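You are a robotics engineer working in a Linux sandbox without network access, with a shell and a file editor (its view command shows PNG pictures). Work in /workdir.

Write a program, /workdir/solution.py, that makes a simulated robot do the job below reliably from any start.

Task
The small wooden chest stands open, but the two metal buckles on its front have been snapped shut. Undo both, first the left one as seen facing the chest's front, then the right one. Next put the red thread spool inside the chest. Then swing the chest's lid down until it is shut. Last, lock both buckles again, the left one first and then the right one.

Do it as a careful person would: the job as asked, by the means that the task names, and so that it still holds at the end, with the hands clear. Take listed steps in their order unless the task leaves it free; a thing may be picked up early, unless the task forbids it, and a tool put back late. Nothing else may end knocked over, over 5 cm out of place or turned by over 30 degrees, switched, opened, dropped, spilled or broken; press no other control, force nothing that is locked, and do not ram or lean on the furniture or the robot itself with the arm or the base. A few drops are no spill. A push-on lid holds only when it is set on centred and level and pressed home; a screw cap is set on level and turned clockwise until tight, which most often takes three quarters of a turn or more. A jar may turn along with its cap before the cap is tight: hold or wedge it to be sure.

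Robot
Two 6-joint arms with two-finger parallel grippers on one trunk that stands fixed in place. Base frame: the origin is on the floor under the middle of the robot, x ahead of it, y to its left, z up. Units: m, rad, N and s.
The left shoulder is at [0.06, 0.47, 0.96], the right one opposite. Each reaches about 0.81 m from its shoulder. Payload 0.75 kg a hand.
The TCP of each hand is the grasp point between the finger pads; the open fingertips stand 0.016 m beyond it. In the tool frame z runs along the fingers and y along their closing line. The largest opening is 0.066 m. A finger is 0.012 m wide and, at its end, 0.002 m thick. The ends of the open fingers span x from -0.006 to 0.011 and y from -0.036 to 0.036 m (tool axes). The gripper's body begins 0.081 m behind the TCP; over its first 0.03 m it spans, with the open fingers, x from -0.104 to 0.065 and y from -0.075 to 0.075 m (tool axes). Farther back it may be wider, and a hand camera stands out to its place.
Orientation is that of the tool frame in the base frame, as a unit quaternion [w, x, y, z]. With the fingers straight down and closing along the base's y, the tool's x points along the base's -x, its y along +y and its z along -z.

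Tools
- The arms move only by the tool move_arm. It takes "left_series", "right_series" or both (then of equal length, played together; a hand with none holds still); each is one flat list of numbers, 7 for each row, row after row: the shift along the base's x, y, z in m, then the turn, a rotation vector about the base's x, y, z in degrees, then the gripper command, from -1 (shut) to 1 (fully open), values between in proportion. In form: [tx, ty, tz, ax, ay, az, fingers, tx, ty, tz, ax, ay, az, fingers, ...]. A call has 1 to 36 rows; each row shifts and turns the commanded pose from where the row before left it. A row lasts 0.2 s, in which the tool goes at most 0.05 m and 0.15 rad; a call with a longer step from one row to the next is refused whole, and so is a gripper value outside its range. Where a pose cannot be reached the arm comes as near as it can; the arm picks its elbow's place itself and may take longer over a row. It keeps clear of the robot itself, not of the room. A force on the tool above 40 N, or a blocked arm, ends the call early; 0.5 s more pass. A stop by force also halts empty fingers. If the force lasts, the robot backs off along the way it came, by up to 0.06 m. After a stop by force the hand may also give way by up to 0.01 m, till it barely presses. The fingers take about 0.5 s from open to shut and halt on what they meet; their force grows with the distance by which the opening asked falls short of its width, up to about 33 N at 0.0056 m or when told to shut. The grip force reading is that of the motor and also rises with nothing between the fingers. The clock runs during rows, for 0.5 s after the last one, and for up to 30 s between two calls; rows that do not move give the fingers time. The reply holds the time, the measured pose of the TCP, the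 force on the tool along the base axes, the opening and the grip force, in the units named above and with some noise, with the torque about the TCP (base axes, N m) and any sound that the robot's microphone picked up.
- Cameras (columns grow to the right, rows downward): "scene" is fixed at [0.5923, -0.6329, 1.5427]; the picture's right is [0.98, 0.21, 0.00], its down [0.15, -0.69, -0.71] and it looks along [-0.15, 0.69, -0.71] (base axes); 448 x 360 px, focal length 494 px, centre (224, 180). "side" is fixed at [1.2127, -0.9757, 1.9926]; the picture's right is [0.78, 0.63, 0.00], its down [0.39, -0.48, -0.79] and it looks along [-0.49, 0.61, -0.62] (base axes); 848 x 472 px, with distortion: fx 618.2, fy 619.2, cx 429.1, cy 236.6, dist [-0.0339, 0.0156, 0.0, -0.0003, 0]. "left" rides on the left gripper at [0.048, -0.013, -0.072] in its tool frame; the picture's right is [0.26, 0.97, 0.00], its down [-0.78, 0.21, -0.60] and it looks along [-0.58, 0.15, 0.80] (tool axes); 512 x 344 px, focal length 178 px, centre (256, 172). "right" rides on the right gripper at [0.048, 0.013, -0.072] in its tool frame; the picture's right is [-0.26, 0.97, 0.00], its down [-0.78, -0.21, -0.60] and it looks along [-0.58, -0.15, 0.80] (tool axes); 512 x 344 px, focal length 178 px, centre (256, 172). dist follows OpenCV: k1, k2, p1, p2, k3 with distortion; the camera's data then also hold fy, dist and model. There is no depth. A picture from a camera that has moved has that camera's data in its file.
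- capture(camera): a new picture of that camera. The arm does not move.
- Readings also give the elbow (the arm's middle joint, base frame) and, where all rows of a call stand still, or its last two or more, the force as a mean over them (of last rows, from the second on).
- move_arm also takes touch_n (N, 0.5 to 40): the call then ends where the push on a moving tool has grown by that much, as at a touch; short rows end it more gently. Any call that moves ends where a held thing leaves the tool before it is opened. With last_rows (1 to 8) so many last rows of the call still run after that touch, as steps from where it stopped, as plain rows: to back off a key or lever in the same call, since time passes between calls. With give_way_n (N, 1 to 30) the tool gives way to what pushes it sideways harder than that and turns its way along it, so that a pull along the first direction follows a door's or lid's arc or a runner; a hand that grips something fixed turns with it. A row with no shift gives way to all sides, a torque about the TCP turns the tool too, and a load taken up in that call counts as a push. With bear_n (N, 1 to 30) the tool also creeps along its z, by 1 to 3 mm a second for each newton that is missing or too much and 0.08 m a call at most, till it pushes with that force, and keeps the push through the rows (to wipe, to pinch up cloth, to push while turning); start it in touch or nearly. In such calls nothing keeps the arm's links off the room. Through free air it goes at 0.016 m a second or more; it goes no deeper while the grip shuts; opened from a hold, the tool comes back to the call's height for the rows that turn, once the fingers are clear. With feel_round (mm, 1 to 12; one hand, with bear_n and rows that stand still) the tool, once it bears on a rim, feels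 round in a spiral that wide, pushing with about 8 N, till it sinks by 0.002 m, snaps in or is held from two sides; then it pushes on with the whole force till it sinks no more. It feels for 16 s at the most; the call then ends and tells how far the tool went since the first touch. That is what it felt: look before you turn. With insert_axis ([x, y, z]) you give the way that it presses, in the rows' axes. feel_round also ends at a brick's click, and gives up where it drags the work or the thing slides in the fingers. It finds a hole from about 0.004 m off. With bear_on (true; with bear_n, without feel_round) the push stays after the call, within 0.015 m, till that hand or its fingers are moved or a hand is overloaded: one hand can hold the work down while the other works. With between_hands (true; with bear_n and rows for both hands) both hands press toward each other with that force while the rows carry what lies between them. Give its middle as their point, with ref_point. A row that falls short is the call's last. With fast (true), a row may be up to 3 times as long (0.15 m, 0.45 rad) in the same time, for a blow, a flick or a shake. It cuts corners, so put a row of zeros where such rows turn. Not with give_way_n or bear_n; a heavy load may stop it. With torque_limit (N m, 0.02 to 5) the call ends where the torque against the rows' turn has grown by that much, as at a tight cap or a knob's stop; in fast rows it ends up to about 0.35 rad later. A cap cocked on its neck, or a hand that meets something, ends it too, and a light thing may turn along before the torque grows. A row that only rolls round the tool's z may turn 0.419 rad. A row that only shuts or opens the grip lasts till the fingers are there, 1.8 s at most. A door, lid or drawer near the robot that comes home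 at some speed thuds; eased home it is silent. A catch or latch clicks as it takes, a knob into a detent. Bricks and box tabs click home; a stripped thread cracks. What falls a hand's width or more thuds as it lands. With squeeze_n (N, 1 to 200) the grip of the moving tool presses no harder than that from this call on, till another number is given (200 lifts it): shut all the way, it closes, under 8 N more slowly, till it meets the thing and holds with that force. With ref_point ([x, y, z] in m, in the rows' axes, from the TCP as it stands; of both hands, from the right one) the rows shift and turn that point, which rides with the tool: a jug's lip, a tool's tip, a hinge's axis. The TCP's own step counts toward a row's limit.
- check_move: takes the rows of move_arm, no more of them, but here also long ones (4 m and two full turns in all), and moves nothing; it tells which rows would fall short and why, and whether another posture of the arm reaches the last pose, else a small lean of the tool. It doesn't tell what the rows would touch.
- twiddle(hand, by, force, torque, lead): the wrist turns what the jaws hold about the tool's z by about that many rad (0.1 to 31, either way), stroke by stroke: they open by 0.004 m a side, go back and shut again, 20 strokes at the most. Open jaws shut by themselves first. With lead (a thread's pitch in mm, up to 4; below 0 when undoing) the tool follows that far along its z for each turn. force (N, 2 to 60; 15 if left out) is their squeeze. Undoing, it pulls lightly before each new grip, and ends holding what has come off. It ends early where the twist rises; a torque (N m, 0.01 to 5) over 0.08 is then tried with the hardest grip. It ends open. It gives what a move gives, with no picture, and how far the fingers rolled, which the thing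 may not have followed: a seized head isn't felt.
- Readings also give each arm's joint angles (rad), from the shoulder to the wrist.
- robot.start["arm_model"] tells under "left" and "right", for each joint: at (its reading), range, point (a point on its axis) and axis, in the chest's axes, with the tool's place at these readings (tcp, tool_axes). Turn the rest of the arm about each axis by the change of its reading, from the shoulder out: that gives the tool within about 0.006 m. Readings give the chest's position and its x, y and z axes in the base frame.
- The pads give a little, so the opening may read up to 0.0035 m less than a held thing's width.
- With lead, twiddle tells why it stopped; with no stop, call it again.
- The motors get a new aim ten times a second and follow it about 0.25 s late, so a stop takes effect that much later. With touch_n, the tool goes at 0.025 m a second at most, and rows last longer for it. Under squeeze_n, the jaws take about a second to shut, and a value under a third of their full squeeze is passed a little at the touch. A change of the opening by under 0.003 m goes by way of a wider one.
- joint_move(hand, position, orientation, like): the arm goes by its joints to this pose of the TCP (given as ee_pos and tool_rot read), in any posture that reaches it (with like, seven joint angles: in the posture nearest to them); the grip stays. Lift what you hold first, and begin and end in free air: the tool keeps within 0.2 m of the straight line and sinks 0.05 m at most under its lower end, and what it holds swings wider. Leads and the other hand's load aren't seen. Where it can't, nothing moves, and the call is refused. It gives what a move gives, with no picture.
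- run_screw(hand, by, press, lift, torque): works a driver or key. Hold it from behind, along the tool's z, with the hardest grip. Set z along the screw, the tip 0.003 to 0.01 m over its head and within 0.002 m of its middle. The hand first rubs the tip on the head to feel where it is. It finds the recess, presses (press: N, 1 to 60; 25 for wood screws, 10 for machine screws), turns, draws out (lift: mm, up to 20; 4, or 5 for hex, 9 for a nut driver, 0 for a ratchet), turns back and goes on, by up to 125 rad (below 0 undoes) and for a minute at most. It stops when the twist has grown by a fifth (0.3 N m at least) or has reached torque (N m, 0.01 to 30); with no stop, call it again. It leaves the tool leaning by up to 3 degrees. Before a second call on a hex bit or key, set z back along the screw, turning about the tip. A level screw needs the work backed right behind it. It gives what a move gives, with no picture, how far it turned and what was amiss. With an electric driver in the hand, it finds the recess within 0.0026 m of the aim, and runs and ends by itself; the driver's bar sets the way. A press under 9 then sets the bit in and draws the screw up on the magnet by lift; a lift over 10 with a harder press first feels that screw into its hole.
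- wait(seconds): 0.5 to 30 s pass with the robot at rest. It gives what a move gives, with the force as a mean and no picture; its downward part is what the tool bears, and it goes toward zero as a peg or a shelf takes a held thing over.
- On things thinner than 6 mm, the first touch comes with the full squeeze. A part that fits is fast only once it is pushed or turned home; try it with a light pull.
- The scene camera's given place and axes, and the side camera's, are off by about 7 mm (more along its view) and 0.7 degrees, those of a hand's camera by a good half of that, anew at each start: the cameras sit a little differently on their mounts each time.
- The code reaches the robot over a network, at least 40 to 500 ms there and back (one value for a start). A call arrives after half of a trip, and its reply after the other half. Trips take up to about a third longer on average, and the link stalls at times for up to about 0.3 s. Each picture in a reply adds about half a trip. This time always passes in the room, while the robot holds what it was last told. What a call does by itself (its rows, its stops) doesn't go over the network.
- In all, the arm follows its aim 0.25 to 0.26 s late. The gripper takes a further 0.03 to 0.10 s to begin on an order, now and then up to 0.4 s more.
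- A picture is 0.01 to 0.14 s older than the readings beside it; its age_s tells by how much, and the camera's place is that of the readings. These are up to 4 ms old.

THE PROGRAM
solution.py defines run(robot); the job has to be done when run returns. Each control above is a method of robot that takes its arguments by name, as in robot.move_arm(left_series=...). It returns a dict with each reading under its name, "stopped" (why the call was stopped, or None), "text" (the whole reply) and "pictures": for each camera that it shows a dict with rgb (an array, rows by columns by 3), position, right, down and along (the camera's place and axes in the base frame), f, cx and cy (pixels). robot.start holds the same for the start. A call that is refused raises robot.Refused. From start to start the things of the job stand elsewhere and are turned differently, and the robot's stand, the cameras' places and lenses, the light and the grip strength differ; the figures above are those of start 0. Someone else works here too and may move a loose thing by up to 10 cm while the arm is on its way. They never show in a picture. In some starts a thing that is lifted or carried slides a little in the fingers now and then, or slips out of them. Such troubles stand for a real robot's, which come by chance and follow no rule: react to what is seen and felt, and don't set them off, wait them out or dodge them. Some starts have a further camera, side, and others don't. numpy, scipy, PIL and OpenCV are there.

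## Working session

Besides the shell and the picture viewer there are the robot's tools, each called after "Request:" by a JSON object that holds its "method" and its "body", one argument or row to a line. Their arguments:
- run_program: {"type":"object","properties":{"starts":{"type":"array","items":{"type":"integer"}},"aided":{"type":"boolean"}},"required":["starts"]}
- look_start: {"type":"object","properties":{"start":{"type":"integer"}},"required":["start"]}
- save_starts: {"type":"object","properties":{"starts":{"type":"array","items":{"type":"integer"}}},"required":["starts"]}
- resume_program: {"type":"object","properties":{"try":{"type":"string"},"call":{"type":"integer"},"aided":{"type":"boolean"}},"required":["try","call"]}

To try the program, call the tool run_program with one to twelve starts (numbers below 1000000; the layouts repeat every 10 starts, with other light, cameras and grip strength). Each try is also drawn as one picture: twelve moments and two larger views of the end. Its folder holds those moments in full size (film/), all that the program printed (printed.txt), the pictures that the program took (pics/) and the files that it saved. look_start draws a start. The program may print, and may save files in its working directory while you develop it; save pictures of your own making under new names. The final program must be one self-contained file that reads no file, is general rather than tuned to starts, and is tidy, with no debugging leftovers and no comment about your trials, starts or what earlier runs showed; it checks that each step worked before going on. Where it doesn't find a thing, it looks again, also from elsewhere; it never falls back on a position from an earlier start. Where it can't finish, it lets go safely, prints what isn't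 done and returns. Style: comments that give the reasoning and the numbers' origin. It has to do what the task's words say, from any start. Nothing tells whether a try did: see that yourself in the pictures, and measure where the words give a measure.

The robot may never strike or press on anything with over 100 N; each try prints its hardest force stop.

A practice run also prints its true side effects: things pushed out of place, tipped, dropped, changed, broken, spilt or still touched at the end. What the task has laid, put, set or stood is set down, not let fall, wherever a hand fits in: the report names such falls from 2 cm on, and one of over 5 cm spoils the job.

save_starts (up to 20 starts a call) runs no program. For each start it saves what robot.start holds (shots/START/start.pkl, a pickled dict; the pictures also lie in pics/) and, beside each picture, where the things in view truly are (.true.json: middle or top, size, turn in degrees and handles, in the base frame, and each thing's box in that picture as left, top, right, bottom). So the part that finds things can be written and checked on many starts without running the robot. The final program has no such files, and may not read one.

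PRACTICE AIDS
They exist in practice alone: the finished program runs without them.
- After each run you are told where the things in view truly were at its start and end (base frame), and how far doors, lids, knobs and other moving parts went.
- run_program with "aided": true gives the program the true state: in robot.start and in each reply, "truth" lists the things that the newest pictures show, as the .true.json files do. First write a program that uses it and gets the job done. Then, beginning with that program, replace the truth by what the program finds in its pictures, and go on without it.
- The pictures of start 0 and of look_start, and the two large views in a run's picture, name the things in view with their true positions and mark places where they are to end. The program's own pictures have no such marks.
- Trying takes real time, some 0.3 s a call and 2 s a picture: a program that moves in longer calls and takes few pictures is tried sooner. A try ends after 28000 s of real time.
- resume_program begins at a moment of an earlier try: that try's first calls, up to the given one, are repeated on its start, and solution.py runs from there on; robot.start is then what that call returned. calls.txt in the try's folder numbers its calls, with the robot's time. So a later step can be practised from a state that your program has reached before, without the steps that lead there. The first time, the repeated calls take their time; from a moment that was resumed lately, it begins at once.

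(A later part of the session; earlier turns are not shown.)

```bash
cd /workdir; python3 -c "
import json,pickle,glob
import numpy as np
for i in range(20):
    s=pickle.load(open(f'shots/{i}/start.pkl','rb'))
    th={}
    for f in glob.glob(f'shots/{i}/pics/*.true.json'):
        for t in json.load(open(f))['things']: th[t['name']]=t
    print(i,list(s['pictures']), 'L',s['left_ee_pos'],'R',s['right_ee_pos'], s['chest position'])
    print('   scene',s['pictures']['scene']['position'],s['pictures']['scene']['along'],s['pictures']['scene']['f'],s['pictures']['scene']['rgb'].shape)
    for n,t in th.items():
        if any(k in n for k in ['chest','spool','strap']):
            print('     ',n,{k:v for k,v in t.items() if k not in('name','box','moves')})
        else: print('     ',n,t['centre'])
" | head -190; python3 -c "import cv2,scipy,numpy,PIL;print(cv2.__version__,scipy.__version__,numpy.__version__,PIL.__version__)"; python3 -c "import matplotlib" ; python3 -c "import mujoco"; python3 -c "import torch"; which gcc g++ cc
```

```text
0 ['scene', 'right', 'left', 'side'] L [0.3005, 0.4704, 1.1583] R [0.2587, -0.1319, 1.1846] [-0.0001, 0.0, 0.96]
   scene [ 0.5923 -0.6329  1.5427] [-0.1496  0.6931 -0.7052] 494.5 (360, 448, 3)
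      left chest buckle {'centre': [0.382, 0.023, 0.842], 'handles': [[0.381, 0.023, 0.846]], 'axis': [-0.71, 0.71, 0.0], 'pivot': [0.384, 0.025, 0.826], 'now': 170.0, 'shut_open': [170.0, 0.0]}
      right chest buckle {'centre': [0.617, -0.212, 0.842], 'handles': [[0.617, -0.213, 0.846]], 'axis': [-0.71, 0.71, 0.0], 'pivot': [0.619, -0.21, 0.826], 'now': 170.0, 'shut_open': [170.0, 0.0]}
      thread spool {'centre': [0.439, -0.073, 0.781], 'size': [0.028, 0.028, 0.043], 'yaw': -19.0, 'tilt': 0, 'foot_top_z': [0.76, 0.803]}
      wooden chest {'centre': [0.565, -0.029, 0.833], 'size': [0.362, 0.177, 0.147], 'yaw': -45.0, 'tilt': 0, 'foot_top_z': [0.76, 0.907]}
      chest lid {'centre': [0.65, 0.056, 0.992], 'handles': [[0.649, 0.056, 1.078]], 'axis': [-0.71, 0.71, 0.0], 'pivot': [0.627, 0.033, 0.907], 'now': 95.0, 'shut_open': [0.0, 95.0]}
      sponge [0.46, 0.544, 1.029]
      water jug [0.346, 0.714, 1.085]
      top right pine drawer [0.525, 0.592, 0.872]
      left lid strap {'centre': [0.52, 0.154, 1.039], 'handles': [[0.519, 0.149, 1.004]], 'axis': [0.71, -0.7, 0.1], 'pivot': [0.52, 0.162, 1.085], 'now': 88.0, 'shut_open': [0.0, -100.0]}
      kettle switch [0.227, 0.881, 1.051]
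      left chest handle {'centre': [0.391, 0.109, 0.845], 'handles': [[0.386, 0.13, 0.844]], 'axis': [0.71, 0.71, 0.0], 'pivot': [0.436, 0.101, 0.848], 'now': -0.2, 'shut_open': [-50.0, 78.0]}
      spray bottle trigger [0.582, 0.8, 1.238]
1 ['scene', 'right', 'left', 'side'] L [0.3005, 0.4705, 1.1833] R [0.3068, -0.1792, 1.1859] [-0.0, 0.0, 0.9599]
   scene [ 0.2712 -0.6008  1.6175] [ 0.2204  0.7309 -0.646 ] 461.7 (360, 448, 3)
      left chest buckle {'centre': [0.417, 0.059, 0.842], 'handles': [[0.417, 0.058, 0.846]], 'axis': [-0.71, 0.71, 0.0], 'pivot': [0.419, 0.06, 0.826], 'now': 170.0, 'shut_open': [170.0, 0.0]}
      right chest buckle {'centre': [0.652, -0.177, 0.842], 'handles': [[0.652, -0.177, 0.846]], 'axis': [-0.71, 0.71, 0.0], 'pivot': [0.654, -0.175, 0.826], 'now': 170.0, 'shut_open': [170.0, 0.0]}
      thread spool {'centre': [0.537, -0.122, 0.781], 'size': [0.028, 0.028, 0.043], 'yaw': -174.0, 'tilt': 0, 'foot_top_z': [0.76, 0.803]}
      wooden chest {'centre': [0.601, 0.007, 0.833], 'size': [0.362, 0.177, 0.147], 'yaw': -45.0, 'tilt': 0, 'foot_top_z': [0.76, 0.907]}
      chest lid {'centre': [0.685, 0.091, 0.992], 'handles': [[0.685, 0.091, 1.078]], 'axis': [-0.71, 0.71, 0.0], 'pivot': [0.663, 0.069, 0.907], 'now': 95.0, 'shut_open': [0.0, 95.0]}
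      sponge [0.495, 0.58, 1.029]
      water jug [0.382, 0.75, 1.085]
      left lid strap {'centre': [0.555, 0.19, 1.039], 'handles': [[0.555, 0.184, 1.004]], 'axis': [0.71, -0.7, 0.1], 'pivot': [0.555, 0.197, 1.085], 'now': 88.0, 'shut_open': [0.0, -100.0]}
      top right pine drawer [0.56, 0.628, 0.872]
2 ['scene', 'right', 'left', 'side'] L [0.3002, 0.4709, 1.1585] R [0.2609, -0.127, 1.1852] [0.0001, 0.0001, 0.96]
   scene [ 0.8346 -0.5456  1.4909] [-0.4442  0.6601 -0.6058] 376.5 (360, 448, 3)
      left chest buckle {'centre': [0.415, 0.063, 0.842], 'handles': [[0.414, 0.063, 0.846]], 'axis': [-0.71, 0.71, 0.0], 'pivot': [0.417, 0.065, 0.826], 'now': 170.0, 'shut_open': [170.0, 0.0]}
      right chest buckle {'centre': [0.651, -0.172, 0.842], 'handles': [[0.65, -0.172, 0.846]], 'axis': [-0.71, 0.71, 0.0], 'pivot': [0.653, -0.17, 0.826], 'now': 170.0, 'shut_open': [170.0, 0.0]}
      thread spool {'centre': [0.519, -0.078, 0.781], 'size': [0.028, 0.028, 0.043], 'yaw': -67.0, 'tilt': 0, 'foot_top_z': [0.76, 0.803]}
      wooden chest {'centre': [0.598, 0.012, 0.833], 'size': [0.362, 0.177, 0.147], 'yaw': -45.0, 'tilt': 0, 'foot_top_z': [0.76, 0.907]}
      chest lid {'centre': [0.683, 0.097, 0.992], 'handles': [[0.683, 0.096, 1.078]], 'axis': [-0.71, 0.71, 0.0], 'pivot': [0.66, 0.074, 0.907], 'now': 95.0, 'shut_open': [0.0, 95.0]}
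      sponge [0.459, 0.545, 1.029]
      water jug [0.346, 0.714, 1.085]
      top right pine drawer [0.525, 0.592, 0.872]
      left lid strap {'centre': [0.552, 0.195, 1.039], 'handles': [[0.552, 0.189, 1.004]], 'axis': [0.71, -0.7, 0.1], 'pivot': [0.553, 0.202, 1.085], 'now': 88.0, 'shut_open': [0.0, -100.0]}
      kettle switch [0.227, 0.881, 1.051]
      spray bottle trigger [0.582, 0.801, 1.238]
      spray bottle [0.615, 0.785, 1.148]
3 ['scene', 'right', 'left', 'side'] L [0.2654, 0.1185, 1.1854] R [0.2692, -0.1086, 1.184] [-0.0001, -0.0001, 0.96]
   scene [ 0.9033 -0.5317  1.8342] [-0.4245  0.5029 -0.7529] 494.5 (360, 448, 3)
      left chest buckle {'centre': [0.347, 0.129, 0.842], 'handles': [[0.347, 0.128, 0.846]], 'axis': [-0.72, 0.69, 0.0], 'pivot': [0.349, 0.131, 0.826], 'now': 170.0, 'shut_open': [170.0, 0.0]}
      right chest buckle {'centre': [0.588, -0.101, 0.842], 'handles': [[0.588, -0.102, 0.846]], 'axis': [-0.72, 0.69, 0.0], 'pivot': [0.59, -0.1, 0.826], 'now': 170.0, 'shut_open': [170.0, 0.0]}
      thread spool {'centre': [0.373, -0.012, 0.781], 'size': [0.028, 0.028, 0.043], 'yaw': -82.0, 'tilt': 0, 'foot_top_z': [0.76, 0.803]}
      wooden chest {'centre': [0.532, 0.081, 0.833], 'size': [0.362, 0.177, 0.147], 'yaw': -44.0, 'tilt': 0, 'foot_top_z': [0.76, 0.907]}
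      chest lid {'centre': [0.615, 0.167, 0.992], 'handles': [[0.614, 0.167, 1.078]], 'axis': [-0.72, 0.69, 0.0], 'pivot': [0.593, 0.144, 0.907], 'now': 95.0, 'shut_open': [0.0, 95.0]}
      left lid strap {'centre': [0.482, 0.263, 1.039], 'handles': [[0.482, 0.257, 1.004]], 'axis': [0.73, -0.68, 0.1], 'pivot': [0.483, 0.27, 1.085], 'now': 88.0, 'shut_open': [0.0, -100.0]}
      left chest handle {'centre': [0.355, 0.215, 0.845], 'handles': [[0.349, 0.235, 0.844]], 'axis': [0.69, 0.72, 0.0], 'pivot': [0.4, 0.208, 0.848], 'now': -0.2, 'shut_open': [-50.0, 78.0]}
4 ['scene', 'right', 'left', 'side'] L [0.3003, 0.4699, 1.158] R [0.3006, -0.47, 1.1584] [0.0002, -0.0001, 0.9599]
   scene [ 0.7203 -0.5927  1.6562] [-0.2504  0.6785 -0.6906] 394.9 (360, 448, 3)
      left chest buckle {'centre': [0.417, 0.059, 0.842], 'handles': [[0.417, 0.058, 0.846]], 'axis': [-0.71, 0.71, 0.0], 'pivot': [0.419, 0.06, 0.826], 'now': 170.0, 'shut_open': [170.0, 0.0]}
      right chest buckle {'centre': [0.652, -0.177, 0.842], 'handles': [[0.652, -0.177, 0.846]], 'axis': [-0.71, 0.71, 0.0], 'pivot': [0.654, -0.175, 0.826], 'now': 170.0, 'shut_open': [170.0, 0.0]}
      thread spool {'centre': [0.472, -0.042, 0.781], 'size': [0.028, 0.028, 0.043], 'yaw': 163.0, 'tilt': 0, 'foot_top_z': [0.76, 0.803]}
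      wooden chest {'centre': [0.601, 0.007, 0.833], 'size': [0.362, 0.177, 0.147], 'yaw': -45.0, 'tilt': 0, 'foot_top_z': [0.76, 0.907]}
      chest lid {'centre': [0.685, 0.091, 0.992], 'handles': [[0.685, 0.091, 1.078]], 'axis': [-0.71, 0.71, 0.0], 'pivot': [0.663, 0.069, 0.907], 'now': 95.0, 'shut_open': [0.0, 95.0]}
      sponge [0.495, 0.58, 1.029]
      water jug [0.382, 0.75, 1.085]
      left lid strap {'centre': [0.555, 0.19, 1.039], 'handles': [[0.555, 0.184, 1.004]], 'axis': [0.71, -0.7, 0.1], 'pivot': [0.555, 0.197, 1.085], 'now': 88.0, 'shut_open': [0.0, -100.0]}
      top right pine drawer [0.56, 0.628, 0.872]
5 ['scene', 'right', 'left', 'side'] L [0.3004, 0.4702, 1.1823] R [0.2609, -0.1277, 1.1855] [-0.0, 0.0002, 0.9599]
   scene [ 0.7343 -0.6606  1.4389] [-0.3239  0.7762 -0.541 ] 382.7 (360, 448, 3)
      left chest buckle {'centre': [0.382, 0.023, 0.842], 'handles': [[0.381, 0.023, 0.846]], 'axis': [-0.71, 0.71, 0.0], 'pivot': [0.384, 0.025, 0.826], 'now': 170.0, 'shut_open': [170.0, 0.0]}
      right chest buckle {'centre': [0.617, -0.212, 0.842], 'handles': [[0.617, -0.213, 0.846]], 'axis': [-0.71, 0.71, 0.0], 'pivot': [0.619, -0.21, 0.826], 'now': 170.0, 'shut_open': [170.0, 0.0]}
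      thread spool {'centre': [0.385, -0.032, 0.781], 'size': [0.028, 0.028, 0.043], 'yaw': -76.0, 'tilt': 0, 'foot_top_z': [0.76, 0.803]}
      wooden chest {'centre': [0.565, -0.029, 0.833], 'size': [0.362, 0.177, 0.147], 'yaw': -45.0, 'tilt': 0, 'foot_top_z': [0.76, 0.907]}
      chest lid {'centre': [0.65, 0.056, 0.992], 'handles': [[0.649, 0.056, 1.078]], 'axis': [-0.71, 0.71, 0.0], 'pivot': [0.627, 0.033, 0.907], 'now': 95.0, 'shut_open': [0.0, 95.0]}
      sponge [0.46, 0.544, 1.029]
      water jug [0.346, 0.714, 1.085]
      top right pine drawer [0.525, 0.592, 0.872]
      left lid strap {'centre': [0.52, 0.154, 1.039], 'handles': [[0.519, 0.149, 1.004]], 'axis': [0.71, -0.7, 0.1], 'pivot': [0.52, 0.162, 1.085], 'now': 88.0, 'shut_open': [0.0, -100.0]}
      left chest handle {'centre': [0.391, 0.109, 0.845], 'handles': [[0.386, 0.13, 0.844]], 'axis': [0.71, 0.71, 0.0], 'pivot': [0.436, 0.101, 0.848], 'now': -0.2, 'shut_open': [-50.0, 78.0]}
      spray bottle trigger [0.582, 0.8, 1.238]
6 ['scene', 'right', 'left', 'side'] L [0.3006, 0.4695, 1.1579] R [0.2578, -0.1333, 1.1849] [0.0, 0.0002, 0.9602]
   scene [ 0.898  -0.3977  1.5928] [-0.5442  0.4558 -0.7044] 366.5 (360, 448, 3)
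      left chest buckle {'centre': [0.382, 0.023, 0.842], 'handles': [[0.381, 0.023, 0.846]], 'axis': [-0.71, 0.71, 0.0], 'pivot': [0.384, 0.025, 0.826], 'now': 170.0, 'shut_open': [170.0, 0.0]}
      right chest buckle {'centre': [0.617, -0.212, 0.842], 'handles': [[0.617, -0.213, 0.846]], 'axis': [-0.71, 0.71, 0.0], 'pivot': [0.619, -0.21, 0.826], 'now': 170.0, 'shut_open': [170.0, 0.0]}
      thread spool {'centre': [0.518, -0.155, 0.781], 'size': [0.028, 0.028, 0.043], 'yaw': 87.0, 'tilt': 0, 'foot_top_z': [0.76, 0.803]}
      wooden chest {'centre': [0.565, -0.029, 0.833], 'size': [0.362, 0.177, 0.147], 'yaw': -45.0, 'tilt': 0, 'foot_top_z': [0.76, 0.907]}
      chest lid {'centre': [0.65, 0.056, 0.992], 'handles': [[0.649, 0.056, 1.078]], 'axis': [-0.71, 0.71, 0.0], 'pivot': [0.627, 0.033, 0.907], 'now': 95.0, 'shut_open': [0.0, 95.0]}
      sponge [0.46, 0.544, 1.029]
      water jug [0.346, 0.714, 1.085]
      top right pine drawer [0.525, 0.592, 0.872]
      left lid strap {'centre': [0.52, 0.154, 1.039], 'handles': [[0.519, 0.149, 1.004]], 'axis': [0.71, -0.7, 0.1], 'pivot': [0.52, 0.162, 1.085], 'now': 88.0, 'shut_open': [0.0, -100.0]}
      kettle switch [0.227, 0.881, 1.051]
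      left chest handle {'centre': [0.391, 0.109, 0.845], 'handles': [[0.386, 0.13, 0.844]], 'axis': [0.71, 0.71, 0.0], 'pivot': [0.436, 0.101, 0.848], 'now': -0.2, 'shut_open': [-50.0, 78.0]}
      spray bottle [0.615, 0.785, 1.148]
7 ['scene', 'right', 'left', 'side'] L [0.3008, 0.4696, 1.1588] R [0.3055, -0.1797, 1.1853] [-0.0001, -0.0001, 0.9602]
   scene [ 0.9439 -0.5133  1.4299] [-0.5996  0.5796 -0.5519] 394.7 (360, 448, 3)
      left chest buckle {'centre': [0.382, 0.023, 0.842], 'handles': [[0.381, 0.023, 0.846]], 'axis': [-0.71, 0.71, 0.0], 'pivot': [0.384, 0.025, 0.826], 'now': 170.0, 'shut_open': [170.0, 0.0]}
      right chest buckle {'centre': [0.617, -0.212, 0.842], 'handles': [[0.617, -0.213, 0.846]], 'axis': [-0.71, 0.71, 0.0], 'pivot': [0.619, -0.21, 0.826], 'now': 170.0, 'shut_open': [170.0, 0.0]}
      thread spool {'centre': [0.552, -0.205, 0.781], 'size': [0.028, 0.028, 0.043], 'yaw': 58.0, 'tilt': 0, 'foot_top_z': [0.76, 0.803]}
      wooden chest {'centre': [0.565, -0.029, 0.833], 'size': [0.362, 0.177, 0.147], 'yaw': -45.0, 'tilt': 0, 'foot_top_z': [0.76, 0.907]}
      chest lid {'centre': [0.65, 0.056, 0.992], 'handles': [[0.649, 0.056, 1.078]], 'axis': [-0.71, 0.71, 0.0], 'pivot': [0.627, 0.033, 0.907], 'now': 95.0, 'shut_open': [0.0, 95.0]}
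      sponge [0.46, 0.544, 1.029]
      water jug [0.346, 0.714, 1.085]
      top right pine drawer [0.525, 0.592, 0.872]
      left lid strap {'centre': [0.52, 0.154, 1.039], 'handles': [[0.519, 0.149, 1.004]], 'axis': [0.71, -0.7, 0.1], 'pivot': [0.52, 0.162, 1.085], 'now': 88.0, 'shut_open': [0.0, -100.0]}
      spray bottle [0.615, 0.785, 1.148]
8 ['scene', 'right', 'left', 'side'] L [0.2643, 0.12, 1.1851] R [0.2665, -0.1156, 1.1843] [-0.0001, 0.0001, 0.9601]
   scene [ 0.6472 -0.4991  1.4922] [-0.3089  0.6725 -0.6726] 417.1 (360, 448, 3)
      left chest buckle {'centre': [0.311, 0.094, 0.842], 'handles': [[0.31, 0.093, 0.846]], 'axis': [-0.71, 0.71, 0.0], 'pivot': [0.313, 0.096, 0.826], 'now': 170.0, 'shut_open': [170.0, 0.0]}
      right chest buckle {'centre': [0.546, -0.141, 0.842], 'handles': [[0.546, -0.142, 0.846]], 'axis': [-0.71, 0.71, 0.0], 'pivot': [0.548, -0.139, 0.826], 'now': 170.0, 'shut_open': [170.0, 0.0]}
      thread spool {'centre': [0.38, -0.025, 0.781], 'size': [0.028, 0.028, 0.043], 'yaw': -173.0, 'tilt': 0, 'foot_top_z': [0.76, 0.803]}
      wooden chest {'centre': [0.495, 0.042, 0.833], 'size': [0.362, 0.177, 0.147], 'yaw': -45.0, 'tilt': 0, 'foot_top_z': [0.76, 0.907]}
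      chest lid {'centre': [0.579, 0.127, 0.992], 'handles': [[0.579, 0.126, 1.078]], 'axis': [-0.71, 0.71, 0.0], 'pivot': [0.556, 0.104, 0.907], 'now': 95.0, 'shut_open': [0.0, 95.0]}
      left lid strap {'centre': [0.449, 0.225, 1.039], 'handles': [[0.448, 0.219, 1.004]], 'axis': [0.71, -0.7, 0.1], 'pivot': [0.449, 0.232, 1.085], 'now': 88.0, 'shut_open': [0.0, -100.0]}
      left chest handle {'centre': [0.32, 0.18, 0.845], 'handles': [[0.315, 0.201, 0.844]], 'axis': [0.71, 0.71, 0.0], 'pivot': [0.366, 0.172, 0.848], 'now': -0.2, 'shut_open': [-50.0, 78.0]}
      notions box lid [0.571, -0.033, 0.863]
9 ['scene', 'right', 'left', 'side'] L [0.2999, 0.4707, 1.1583] R [0.2906, -0.2035, 1.1856] [-0.0, 0.0001, 0.96]
   scene [ 0.7558 -0.457   1.6582] [-0.4021  0.5193 -0.7541] 347.7 (360, 448, 3)
      left chest buckle {'centre': [0.382, 0.023, 0.842], 'handles': [[0.381, 0.023, 0.846]], 'axis': [-0.71, 0.71, 0.0], 'pivot': [0.384, 0.025, 0.826], 'now': 170.0, 'shut_open': [170.0, 0.0]}
      right chest buckle {'centre': [0.617, -0.212, 0.842], 'handles': [[0.617, -0.213, 0.846]], 'axis': [-0.71, 0.71, 0.0], 'pivot': [0.619, -0.21, 0.826], 'now': 170.0, 'shut_open': [170.0, 0.0]}
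      thread spool {'centre': [0.419, -0.071, 0.781], 'size': [0.028, 0.028, 0.043], 'yaw': 122.0, 'tilt': 0, 'foot_top_z': [0.76, 0.803]}
      wooden chest {'centre': [0.565, -0.028, 0.833], 'size': [0.362, 0.177, 0.147], 'yaw': -45.0, 'tilt': 0, 'foot_top_z': [0.76, 0.907]}
      chest lid {'centre': [0.65, 0.056, 0.992], 'handles': [[0.649, 0.056, 1.078]], 'axis': [-0.71, 0.71, 0.0], 'pivot': [0.627, 0.033, 0.907], 'now': 95.0, 'shut_open': [0.0, 95.0]}
      sponge [0.459, 0.545, 1.029]
      water jug [0.346, 0.714, 1.085]
      top right pine drawer [0.525, 0.592, 0.872]
      left lid strap {'centre': [0.52, 0.154, 1.039], 'handles': [[0.519, 0.149, 1.004]], 'axis': [0.71, -0.7, 0.1], 'pivot': [0.52, 0.162, 1.085], 'now': 88.0, 'shut_open': [0.0, -100.0]}
      kettle switch [0.227, 0.881, 1.051]
      spray bottle trigger [0.582, 0.801, 1.238]
      spray bottle [0.615, 0.785, 1.148]
10 ['scene', 'right', 'left', 'side'] L [0.3004, 0.4703, 1.1584] R [0.2974, -0.193, 1.1848] [0.0, -0.0001, 0.9598]
   scene [ 0.8643 -0.5664  1.4555] [-0.5066  0.6433 -0.574 ] 384.2 (360, 448, 3)
      left chest buckle {'centre': [0.382, 0.023, 0.842], 'handles': [[0.381, 0.023, 0.846]], 'axis': [-0.71, 0.71, 0.0], 'pivot': [0.384, 0.025, 0.826], 'now': 170.0, 'shut_open': [170.0, 0.0]}
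      right chest buckle {'centre': [0.617, -0.212, 0.842], 'handles': [[0.617, -0.213, 0.846]], 'axis': [-0.71, 0.71, 0.0], 'pivot': [0.619, -0.21, 0.826], 'now': 170.0, 'shut_open': [170.0, 0.0]}
      thread spool {'centre': [0.439, -0.073, 0.781], 'size': [0.028, 0.028, 0.043], 'yaw': -19.0, 'tilt': 0, 'foot_top_z': [0.76, 0.803]}
      wooden chest {'centre': [0.565, -0.029, 0.833], 'size': [0.362, 0.177, 0.147], 'yaw': -45.0, 'tilt': 0, 'foot_top_z': [0.76, 0.907]}
      chest lid {'centre': [0.65, 0.056, 0.992], 'handles': [[0.649, 0.056, 1.078]], 'axis': [-0.71, 0.71, 0.0], 'pivot': [0.627, 0.033, 0.907], 'now': 95.0, 'shut_open': [0.0, 95.0]}
      sponge [0.46, 0.544, 1.029]
      water jug [0.346, 0.714, 1.085]
      top right pine drawer [0.525, 0.592, 0.872]
      left lid strap {'centre': [0.52, 0.154, 1.039], 'handles': [[0.519, 0.149, 1.004]], 'axis': [0.71, -0.7, 0.1], 'pivot': [0.52, 0.162, 1.085], 'now': 88.0, 'shut_open': [0.0, -100.0]}
      spray bottle trigger [0.582, 0.8, 1.238]
11 ['scene', 'right', 'left', 'side'] L [0.2682, 0.1115, 1.185] R [0.2557, -0.1378, 1.1853] [0.0001, -0.0001, 0.9601]
   scene [ 0.864  -0.516   1.4708] [-0.4904  0.611  -0.6214] 397.4 (360, 448, 3)
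      left chest buckle {'centre': [0.417, 0.059, 0.842], 'handles': [[0.416, 0.058, 0.846]], 'axis': [-0.71, 0.71, 0.0], 'pivot': [0.419, 0.061, 0.826], 'now': 170.0, 'shut_open': [170.0, 0.0]}
      right chest buckle {'centre': [0.653, -0.177, 0.842], 'handles': [[0.652, -0.177, 0.846]], 'axis': [-0.71, 0.71, 0.0], 'pivot': [0.654, -0.175, 0.826], 'now': 170.0, 'shut_open': [170.0, 0.0]}
      thread spool {'centre': [0.537, -0.121, 0.781], 'size': [0.028, 0.028, 0.043], 'yaw': -174.0, 'tilt': 0, 'foot_top_z': [0.76, 0.803]}
      wooden chest {'centre': [0.601, 0.007, 0.833], 'size': [0.362, 0.177, 0.147], 'yaw': -45.0, 'tilt': 0, 'foot_top_z': [0.76, 0.907]}
      chest lid {'centre': [0.685, 0.092, 0.992], 'handles': [[0.685, 0.091, 1.078]], 'axis': [-0.71, 0.71, 0.0], 'pivot': [0.663, 0.069, 0.907], 'now': 95.0, 'shut_open': [0.0, 95.0]}
      left lid strap {'centre': [0.555, 0.19, 1.039], 'handles': [[0.554, 0.184, 1.004]], 'axis': [0.71, -0.7, 0.1], 'pivot': [0.555, 0.197, 1.085], 'now': 88.0, 'shut_open': [0.0, -100.0]}
      left chest handle {'centre': [0.426, 0.145, 0.845], 'handles': [[0.421, 0.165, 0.844]], 'axis': [0.71, 0.71, 0.0], 'pivot': [0.472, 0.137, 0.848], 'now': -0.2, 'shut_open': [-50.0, 78.0]}
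12 ['scene', 'right', 'left', 'side'] L [0.3004, 0.4708, 1.1584] R [0.2595, -0.1299, 1.1851] [0.0, 0.0001, 0.9602]
   scene [ 0.5154 -0.5942  1.6023] [-0.0413  0.6714 -0.7399] 494.5 (360, 448, 3)
      left chest buckle {'centre': [0.415, 0.063, 0.842], 'handles': [[0.414, 0.063, 0.846]], 'axis': [-0.71, 0.71, 0.0], 'pivot': [0.417, 0.065, 0.826], 'now': 170.0, 'shut_open': [170.0, 0.0]}
      right chest buckle {'centre': [0.651, -0.172, 0.842], 'handles': [[0.65, -0.172, 0.846]], 'axis': [-0.71, 0.71, 0.0], 'pivot': [0.653, -0.17, 0.826], 'now': 170.0, 'shut_open': [170.0, 0.0]}
      thread spool {'centre': [0.519, -0.078, 0.781], 'size': [0.028, 0.028, 0.043], 'yaw': -67.0, 'tilt': 0, 'foot_top_z': [0.76, 0.803]}
      wooden chest {'centre': [0.598, 0.012, 0.833], 'size': [0.362, 0.177, 0.147], 'yaw': -45.0, 'tilt': 0, 'foot_top_z': [0.76, 0.907]}
      chest lid {'centre': [0.683, 0.096, 0.992], 'handles': [[0.683, 0.096, 1.078]], 'axis': [-0.71, 0.71, 0.0], 'pivot': [0.66, 0.074, 0.907], 'now': 95.0, 'shut_open': [0.0, 95.0]}
      sponge [0.46, 0.544, 1.029]
      water jug [0.346, 0.714, 1.085]
      top right pine drawer [0.525, 0.592, 0.872]
      left lid strap {'centre': [0.552, 0.194, 1.039], 'handles': [[0.552, 0.189, 1.004]], 'axis': [0.71, -0.7, 0.1], 'pivot': [0.553, 0.202, 1.085], 'now': 88.0, 'shut_open': [0.0, -100.0]}
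      spray bottle trigger [0.582, 0.8, 1.238]
      spray bottle [0.615, 0.785, 1.148]
13 ['scene', 'right', 'left', 'side'] L [0.2587, 0.1322, 1.1855] R [0.3007, -0.4702, 1.1585] [-0.0, -0.0001, 0.96]
   scene [ 0.803  -0.3163  1.7326] [-0.4957  0.2199 -0.8402] 367.2 (360, 448, 3)
      left chest buckle {'centre': [0.347, 0.129, 0.842], 'handles': [[0.347, 0.128, 0.846]], 'axis': [-0.72, 0.69, 0.0], 'pivot': [0.349, 0.131, 0.826], 'now': 170.0, 'shut_open': [170.0, 0.0]}
      right chest buckle {'centre': [0.588, -0.101, 0.842], 'handles': [[0.588, -0.102, 0.846]], 'axis': [-0.72, 0.69, 0.0], 'pivot': [0.59, -0.1, 0.826], 'now': 170.0, 'shut_open': [170.0, 0.0]}
      thread spool {'centre': [0.373, -0.012, 0.781], 'size': [0.028, 0.028, 0.043], 'yaw': -82.0, 'tilt': 0, 'foot_top_z': [0.76, 0.803]}
      wooden chest {'centre': [0.532, 0.081, 0.833], 'size': [0.362, 0.177, 0.147], 'yaw': -44.0, 'tilt': 0, 'foot_top_z': [0.76, 0.907]}
      chest lid {'centre': [0.615, 0.167, 0.992], 'handles': [[0.614, 0.167, 1.078]], 'axis': [-0.72, 0.69, 0.0], 'pivot': [0.593, 0.144, 0.907], 'now': 95.0, 'shut_open': [0.0, 95.0]}
      left lid strap {'centre': [0.482, 0.263, 1.039], 'handles': [[0.482, 0.257, 1.004]], 'axis': [0.73, -0.68, 0.1], 'pivot': [0.483, 0.27, 1.085], 'now': 88.0, 'shut_open': [0.0, -100.0]}
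      left chest handle {'centre': [0.355, 0.215, 0.845], 'handles': [[0.349, 0.235, 0.844]], 'axis': [0.69, 0.72, 0.0], 'pivot': [0.4, 0.208, 0.848], 'now': -0.2, 'shut_open': [-50.0, 78.0]}
14 ['scene', 'right', 'left', 'side'] L [0.3002, 0.47, 1.1832] R [0.2658, -0.1176, 1.1852] [0.0001, -0.0001, 0.96]
   scene [ 0.9183 -0.5583  1.9626] [-0.4025  0.4912 -0.7724] 464.7 (360, 448, 3)
      left chest buckle {'centre': [0.417, 0.059, 0.842], 'handles': [[0.417, 0.058, 0.846]], 'axis': [-0.71, 0.71, 0.0], 'pivot': [0.419, 0.06, 0.826], 'now': 170.0, 'shut_open': [170.0, 0.0]}
      right chest buckle {'centre': [0.652, -0.177, 0.842], 'handles': [[0.652, -0.177, 0.846]], 'axis': [-0.71, 0.71, 0.0], 'pivot': [0.654, -0.175, 0.826], 'now': 170.0, 'shut_open': [170.0, 0.0]}
      thread spool {'centre': [0.472, -0.042, 0.781], 'size': [0.028, 0.028, 0.043], 'yaw': 163.0, 'tilt': 0, 'foot_top_z': [0.76, 0.803]}
      wooden chest {'centre': [0.601, 0.007, 0.833], 'size': [0.362, 0.177, 0.147], 'yaw': -45.0, 'tilt': 0, 'foot_top_z': [0.76, 0.907]}
      chest lid {'centre': [0.685, 0.091, 0.992], 'handles': [[0.685, 0.091, 1.078]], 'axis': [-0.71, 0.71, 0.0], 'pivot': [0.663, 0.069, 0.907], 'now': 95.0, 'shut_open': [0.0, 95.0]}
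      sponge [0.495, 0.58, 1.029]
      water jug [0.382, 0.75, 1.085]
      left lid strap {'centre': [0.555, 0.19, 1.039], 'handles': [[0.555, 0.184, 1.004]], 'axis': [0.71, -0.7, 0.1], 'pivot': [0.555, 0.197, 1.085], 'now': 88.0, 'shut_open': [0.0, -100.0]}
      top right pine drawer [0.56, 0.628, 0.872]
15 ['scene', 'right', 'left', 'side'] L [0.3004, 0.4703, 1.1827] R [0.3027, -0.1843, 1.1859] [-0.0, -0.0, 0.9599]
   scene [ 0.8186 -0.3779  1.6796] [-0.4734  0.429  -0.7693] 347.0 (360, 448, 3)
      left chest buckle {'centre': [0.382, 0.023, 0.842], 'handles': [[0.381, 0.023, 0.846]], 'axis': [-0.71, 0.71, 0.0], 'pivot': [0.384, 0.025, 0.826], 'now': 170.0, 'shut_open': [170.0, 0.0]}
      right chest buckle {'centre': [0.617, -0.212, 0.842], 'handles': [[0.617, -0.213, 0.846]], 'axis': [-0.71, 0.71, 0.0], 'pivot': [0.619, -0.21, 0.826], 'now': 170.0, 'shut_open': [170.0, 0.0]}
      thread spool {'centre': [0.385, -0.032, 0.781], 'size': [0.028, 0.028, 0.043], 'yaw': -76.0, 'tilt': 0, 'foot_top_z': [0.76, 0.803]}
      wooden chest {'centre': [0.565, -0.029, 0.833], 'size': [0.362, 0.177, 0.147], 'yaw': -45.0, 'tilt': 0, 'foot_top_z': [0.76, 0.907]}
      chest lid {'centre': [0.65, 0.056, 0.992], 'handles': [[0.649, 0.056, 1.078]], 'axis': [-0.71, 0.71, 0.0], 'pivot': [0.627, 0.033, 0.907], 'now': 95.0, 'shut_open': [0.0, 95.0]}
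      sponge [0.46, 0.544, 1.029]
      water jug [0.346, 0.714, 1.085]
      top right pine drawer [0.525, 0.592, 0.872]
      left lid strap {'centre': [0.52, 0.154, 1.039], 'handles': [[0.519, 0.149, 1.004]], 'axis': [0.71, -0.7, 0.1], 'pivot': [0.52, 0.162, 1.085], 'now': 88.0, 'shut_open': [0.0, -100.0]}
      spray bottle trigger [0.582, 0.8, 1.238]
      kettle switch [0.227, 0.881, 1.051]
16 ['scene', 'right', 'left', 'side'] L [0.3005, 0.4696, 1.158] R [0.2549, -0.1386, 1.1848] [0.0001, 0.0001, 0.9601]
4.12.0 1.16.1 2.3.5 12.3.0Exception ignored on flushing sys.stdout:
BrokenPipeError: [Errno 32] Broken pipe
Traceback (most recent call last):
  File "<string>", line 1, in <module>
    import matplotlib
ModuleNotFoundError: No module named 'matplotlib'
Traceback (most recent call last):
  File "<string>", line 1, in <module>
    import torch
ModuleNotFoundError: No module named 'torch'
which: no gcc in (/usr/local/sbin:/usr/local/bin:/usr/sbin:/usr/bin:/sbin:/bin)
which: no g++ in (/usr/local/sbin:/usr/local/bin:/usr/sbin:/usr/bin:/sbin:/bin)
which: no cc in (/usr/local/sbin:/usr/local/bin:/usr/sbin:/usr/bin:/sbin:/bin)
```

```bash
cd /workdir; python3 -c "
import cv2,numpy as np
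ims=[cv2.imread(f'shots/{i}/pics/000_scene.png') for i in range(12)]
print([i.shape for i in ims])
ims=[cv2.resize(i,(448,360)) for i in ims]
cv2.imwrite('pics/m.png',np.vstack([np.hstack(ims[r*4:r*4+4]) for r in range(3)]))
"
```

```text
[(360, 448, 3), (360, 448, 3), (360, 448, 3), (360, 448, 3), (360, 448, 3), (360, 448, 3), (360, 448, 3), (360, 448, 3), (360, 448, 3), (360, 448, 3), (360, 448, 3), (360, 448, 3)]
```

View /workdir/pics/m.png

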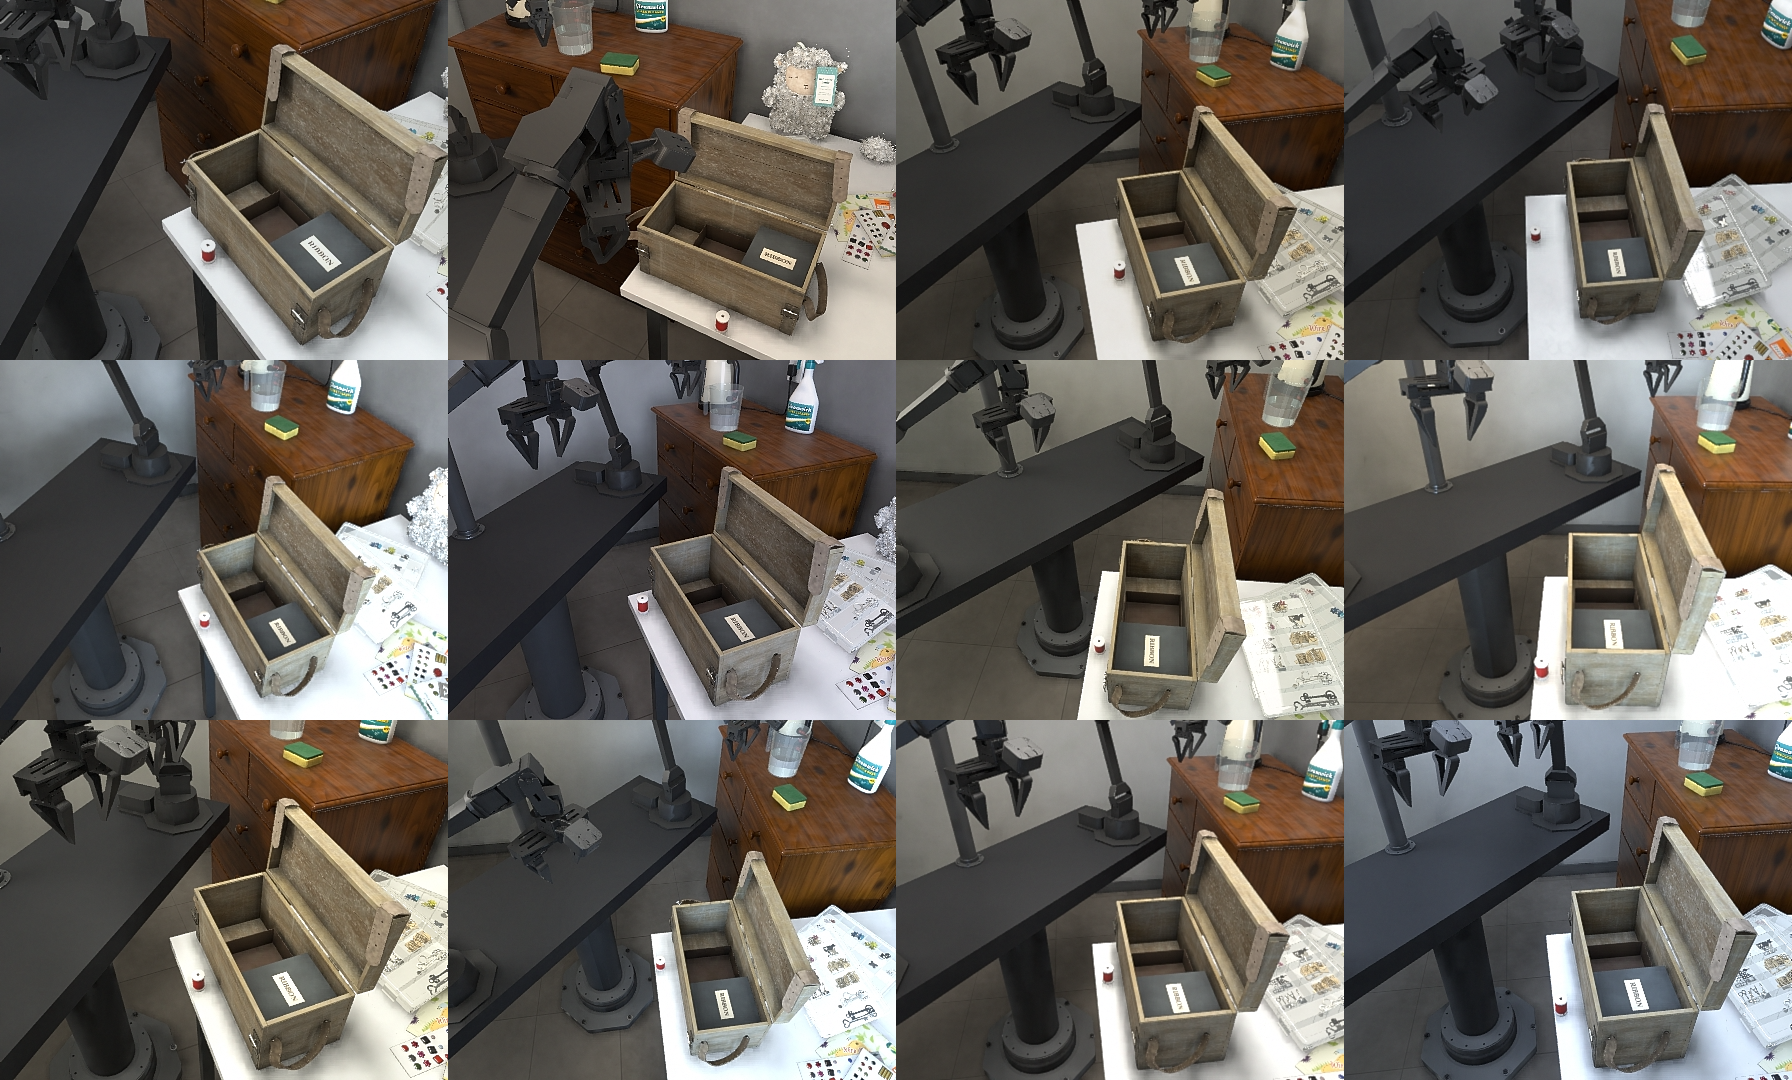

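```bash
cd /workdir; python3 -c "
import cv2,numpy as np
a=cv2.imread('shots/0/pics/000_scene.png')[20:360,150:448]
b=cv2.imread('shots/1/pics/000_scene.png')[20:360,150:448]
cv2.imwrite('pics/m.png',cv2.resize(np.hstack([a,b]),None,fx=3,fy=3,interpolation=cv2.INTER_CUBIC))
ims=[cv2.imread(f'shots/{i}/pics/000_right.png') for i in range(6)]
cv2.imwrite('pics/m2.png',np.vstack([np.hstack(ims[r*3:r*3+3]) for r in range(2)]))
"; python3 -c "
import json,pickle,glob
import numpy as np
for i in range(20):
    s=pickle.load(open(f'shots/{i}/start.pkl','rb'))
    th={}
    for f in glob.glob(f'shots/{i}/pics/*.true.json'):
        for t in json.load(open(f))['things']: th[t['name']]=t
    c=np.array(th['wooden chest']['centre']);y=np.radians(th['wooden chest']['yaw'])
    R=np.array([[np.cos(y),np.sin(y),0],[-np.sin(y),np.cos(y),0],[0,0,1]])
    print(i,c,th['wooden chest']['yaw'],(R@(np.array(th['thread spool']['centre'])-c)).round(3),{k:(p['f'],p['rgb'].shape[:2],p.get('dist') is not None) for k,p in s['pictures'].items()}, s['left_ee_pos'],s['right_ee_pos'])
"
```

```text
0 [ 0.565 -0.029  0.833] -45.0 [-0.058 -0.12  -0.052] {'scene': (494.5, (360, 448), False), 'right': (177.5, (344, 512), False), 'left': (177.5, (344, 512), False), 'side': (618.2, (472, 848), True)} [0.3005, 0.4704, 1.1583] [0.2587, -0.1319, 1.1846]
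1 [0.601 0.007 0.833] -45.0 [ 0.046 -0.136 -0.052] {'scene': (461.7, (360, 448), False), 'right': (177.5, (344, 512), False), 'left': (177.5, (344, 512), False), 'side': (603.6, (472, 848), True)} [0.3005, 0.4705, 1.1833] [0.3068, -0.1792, 1.1859]
2 [0.598 0.012 0.833] -45.0 [ 0.008 -0.12  -0.052] {'scene': (376.5, (360, 448), False), 'right': (177.5, (344, 512), False), 'left': (177.5, (344, 512), False), 'side': (618.2, (472, 848), True)} [0.3002, 0.4709, 1.1585] [0.2609, -0.127, 1.1852]
3 [0.532 0.081 0.833] -44.0 [-0.05  -0.177 -0.052] {'scene': (494.5, (360, 448), False), 'right': (177.5, (344, 512), False), 'left': (177.5, (344, 512), False), 'side': (618.2, (472, 848), True)} [0.2654, 0.1185, 1.1854] [0.2692, -0.1086, 1.184]
4 [0.601 0.007 0.833] -45.0 [-0.057 -0.126 -0.052] {'scene': (394.9, (360, 448), False), 'right': (177.5, (344, 512), False), 'left': (177.5, (344, 512), False), 'side': (618.2, (472, 848), True)} [0.3003, 0.4699, 1.158] [0.3006, -0.47, 1.1584]
5 [ 0.565 -0.029  0.833] -45.0 [-0.125 -0.129 -0.052] {'scene': (382.7, (360, 448), False), 'right': (177.5, (344, 512), False), 'left': (177.5, (344, 512), False), 'side': (618.2, (472, 848), True)} [0.3004, 0.4702, 1.1823] [0.2609, -0.1277, 1.1855]
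6 [ 0.565 -0.029  0.833] -45.0 [ 0.056 -0.122 -0.052] {'scene': (366.5, (360, 448), False), 'right': (177.5, (344, 512), False), 'left': (177.5, (344, 512), False), 'side': (591.4, (472, 848), True)} [0.3006, 0.4695, 1.1579] [0.2578, -0.1333, 1.1849]
7 [ 0.565 -0.029  0.833] -45.0 [ 0.115 -0.134 -0.052] {'scene': (394.7, (360, 448), False), 'right': (177.5, (344, 512), False), 'left': (177.5, (344, 512), False), 'side': (601.0, (472, 848), True)} [0.3008, 0.4696, 1.1588] [0.3055, -0.1797, 1.1853]
8 [0.495 0.042 0.833] -45.0 [-0.034 -0.129 -0.052] {'scene': (417.1, (360, 448), False), 'right': (177.5, (344, 512), False), 'left': (177.5, (344, 512), False), 'side': (618.2, (472, 848), True)} [0.2643, 0.12, 1.1851] [0.2665, -0.1156, 1.1843]
9 [ 0.565 -0.028  0.833] -45.0 [-0.073 -0.134 -0.052] {'scene': (347.7, (360, 448), False), 'right': (177.5, (344, 512), False), 'left': (177.5, (344, 512), False), 'side': (618.2, (472, 848), True)} [0.2999, 0.4707, 1.1583] [0.2906, -0.2035, 1.1856]
10 [ 0.565 -0.029  0.833] -45.0 [-0.058 -0.12  -0.052] {'scene': (384.2, (360, 448), False), 'right': (177.5, (344, 512), False), 'left': (177.5, (344, 512), False), 'side': (618.2, (472, 848), True)} [0.3004, 0.4703, 1.1584] [0.2974, -0.193, 1.1848]
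11 [0.601 0.007 0.833] -45.0 [ 0.045 -0.136 -0.052] {'scene': (397.4, (360, 448), False), 'right': (177.5, (344, 512), False), 'left': (177.5, (344, 512), False), 'side': (618.2, (472, 848), True)} [0.2682, 0.1115, 1.185] [0.2557, -0.1378, 1.1853]
12 [0.598 0.012 0.833] -45.0 [ 0.008 -0.12  -0.052] {'scene': (494.5, (360, 448), False), 'right': (177.5, (344, 512), False), 'left': (177.5, (344, 512), False), 'side': (618.2, (472, 848), True)} [0.3004, 0.4708, 1.1584] [0.2595, -0.1299, 1.1851]
13 [0.532 0.081 0.833] -44.0 [-0.05  -0.177 -0.052] {'scene': (367.2, (360, 448), False), 'right': (177.5, (344, 512), False), 'left': (177.5, (344, 512), False), 'side': (618.2, (472, 848), True)} [0.2587, 0.1322, 1.1855] [0.3007, -0.4702, 1.1585]
14 [0.601 0.007 0.833] -45.0 [-0.057 -0.126 -0.052] {'scene': (464.7, (360, 448), False), 'right': (177.5, (344, 512), False), 'left': (177.5, (344, 512), False), 'side': (618.2, (472, 848), True)} [0.3002, 0.47, 1.1832] [0.2658, -0.1176, 1.1852]
15 [ 0.565 -0.029  0.833] -45.0 [-0.125 -0.129 -0.052] {'scene': (347.0, (360, 448), False), 'right': (177.5, (344, 512), False), 'left': (177.5, (344, 512), False), 'side': (618.2, (472, 848), True)} [0.3004, 0.4703, 1.1827] [0.3027, -0.1843, 1.1859]
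16 [ 0.565 -0.029  0.833] -45.0 [ 0.056 -0.122 -0.052] {'scene': (494.5, (360, 448), False), 'right': (177.5, (344, 512), False), 'left': (177.5, (344, 512), False), 'side': (618.2, (472, 848), True)} [0.3005, 0.4696, 1.158] [0.2549, -0.1386, 1.1848]
17 [ 0.565 -0.029  0.833] -45.0 [ 0.115 -0.134 -0.052] {'scene': (494.5, (360, 448), False), 'right': (177.5, (344, 512), False), 'left': (177.5, (344, 512), False), 'side': (435.0, (472, 848), True)} [0.3008, 0.4698, 1.1581] [0.2534, -0.1415, 1.1851]
18 [0.495 0.042 0.833] -45.0 [-0.034 -0.129 -0.052] {'scene': (399.3, (360, 448), False), 'right': (177.5, (344, 512), False), 'left': (177.5, (344, 512), False), 'side': (618.2, (472, 848), True)} [0.2573, 0.1339, 1.1856] [0.3004, -0.4694, 1.158]
19 [ 0.565 -0.028  0.833] -45.0 [-0.073 -0.134 -0.052] {'scene': (473.5, (360, 448), False), 'right': (177.5, (344, 512), False), 'left': (177.5, (344, 512), False), 'side': (618.2, (472, 848), True)} [0.2999, 0.4705, 1.1585] [0.2586, -0.1307, 1.185]
```

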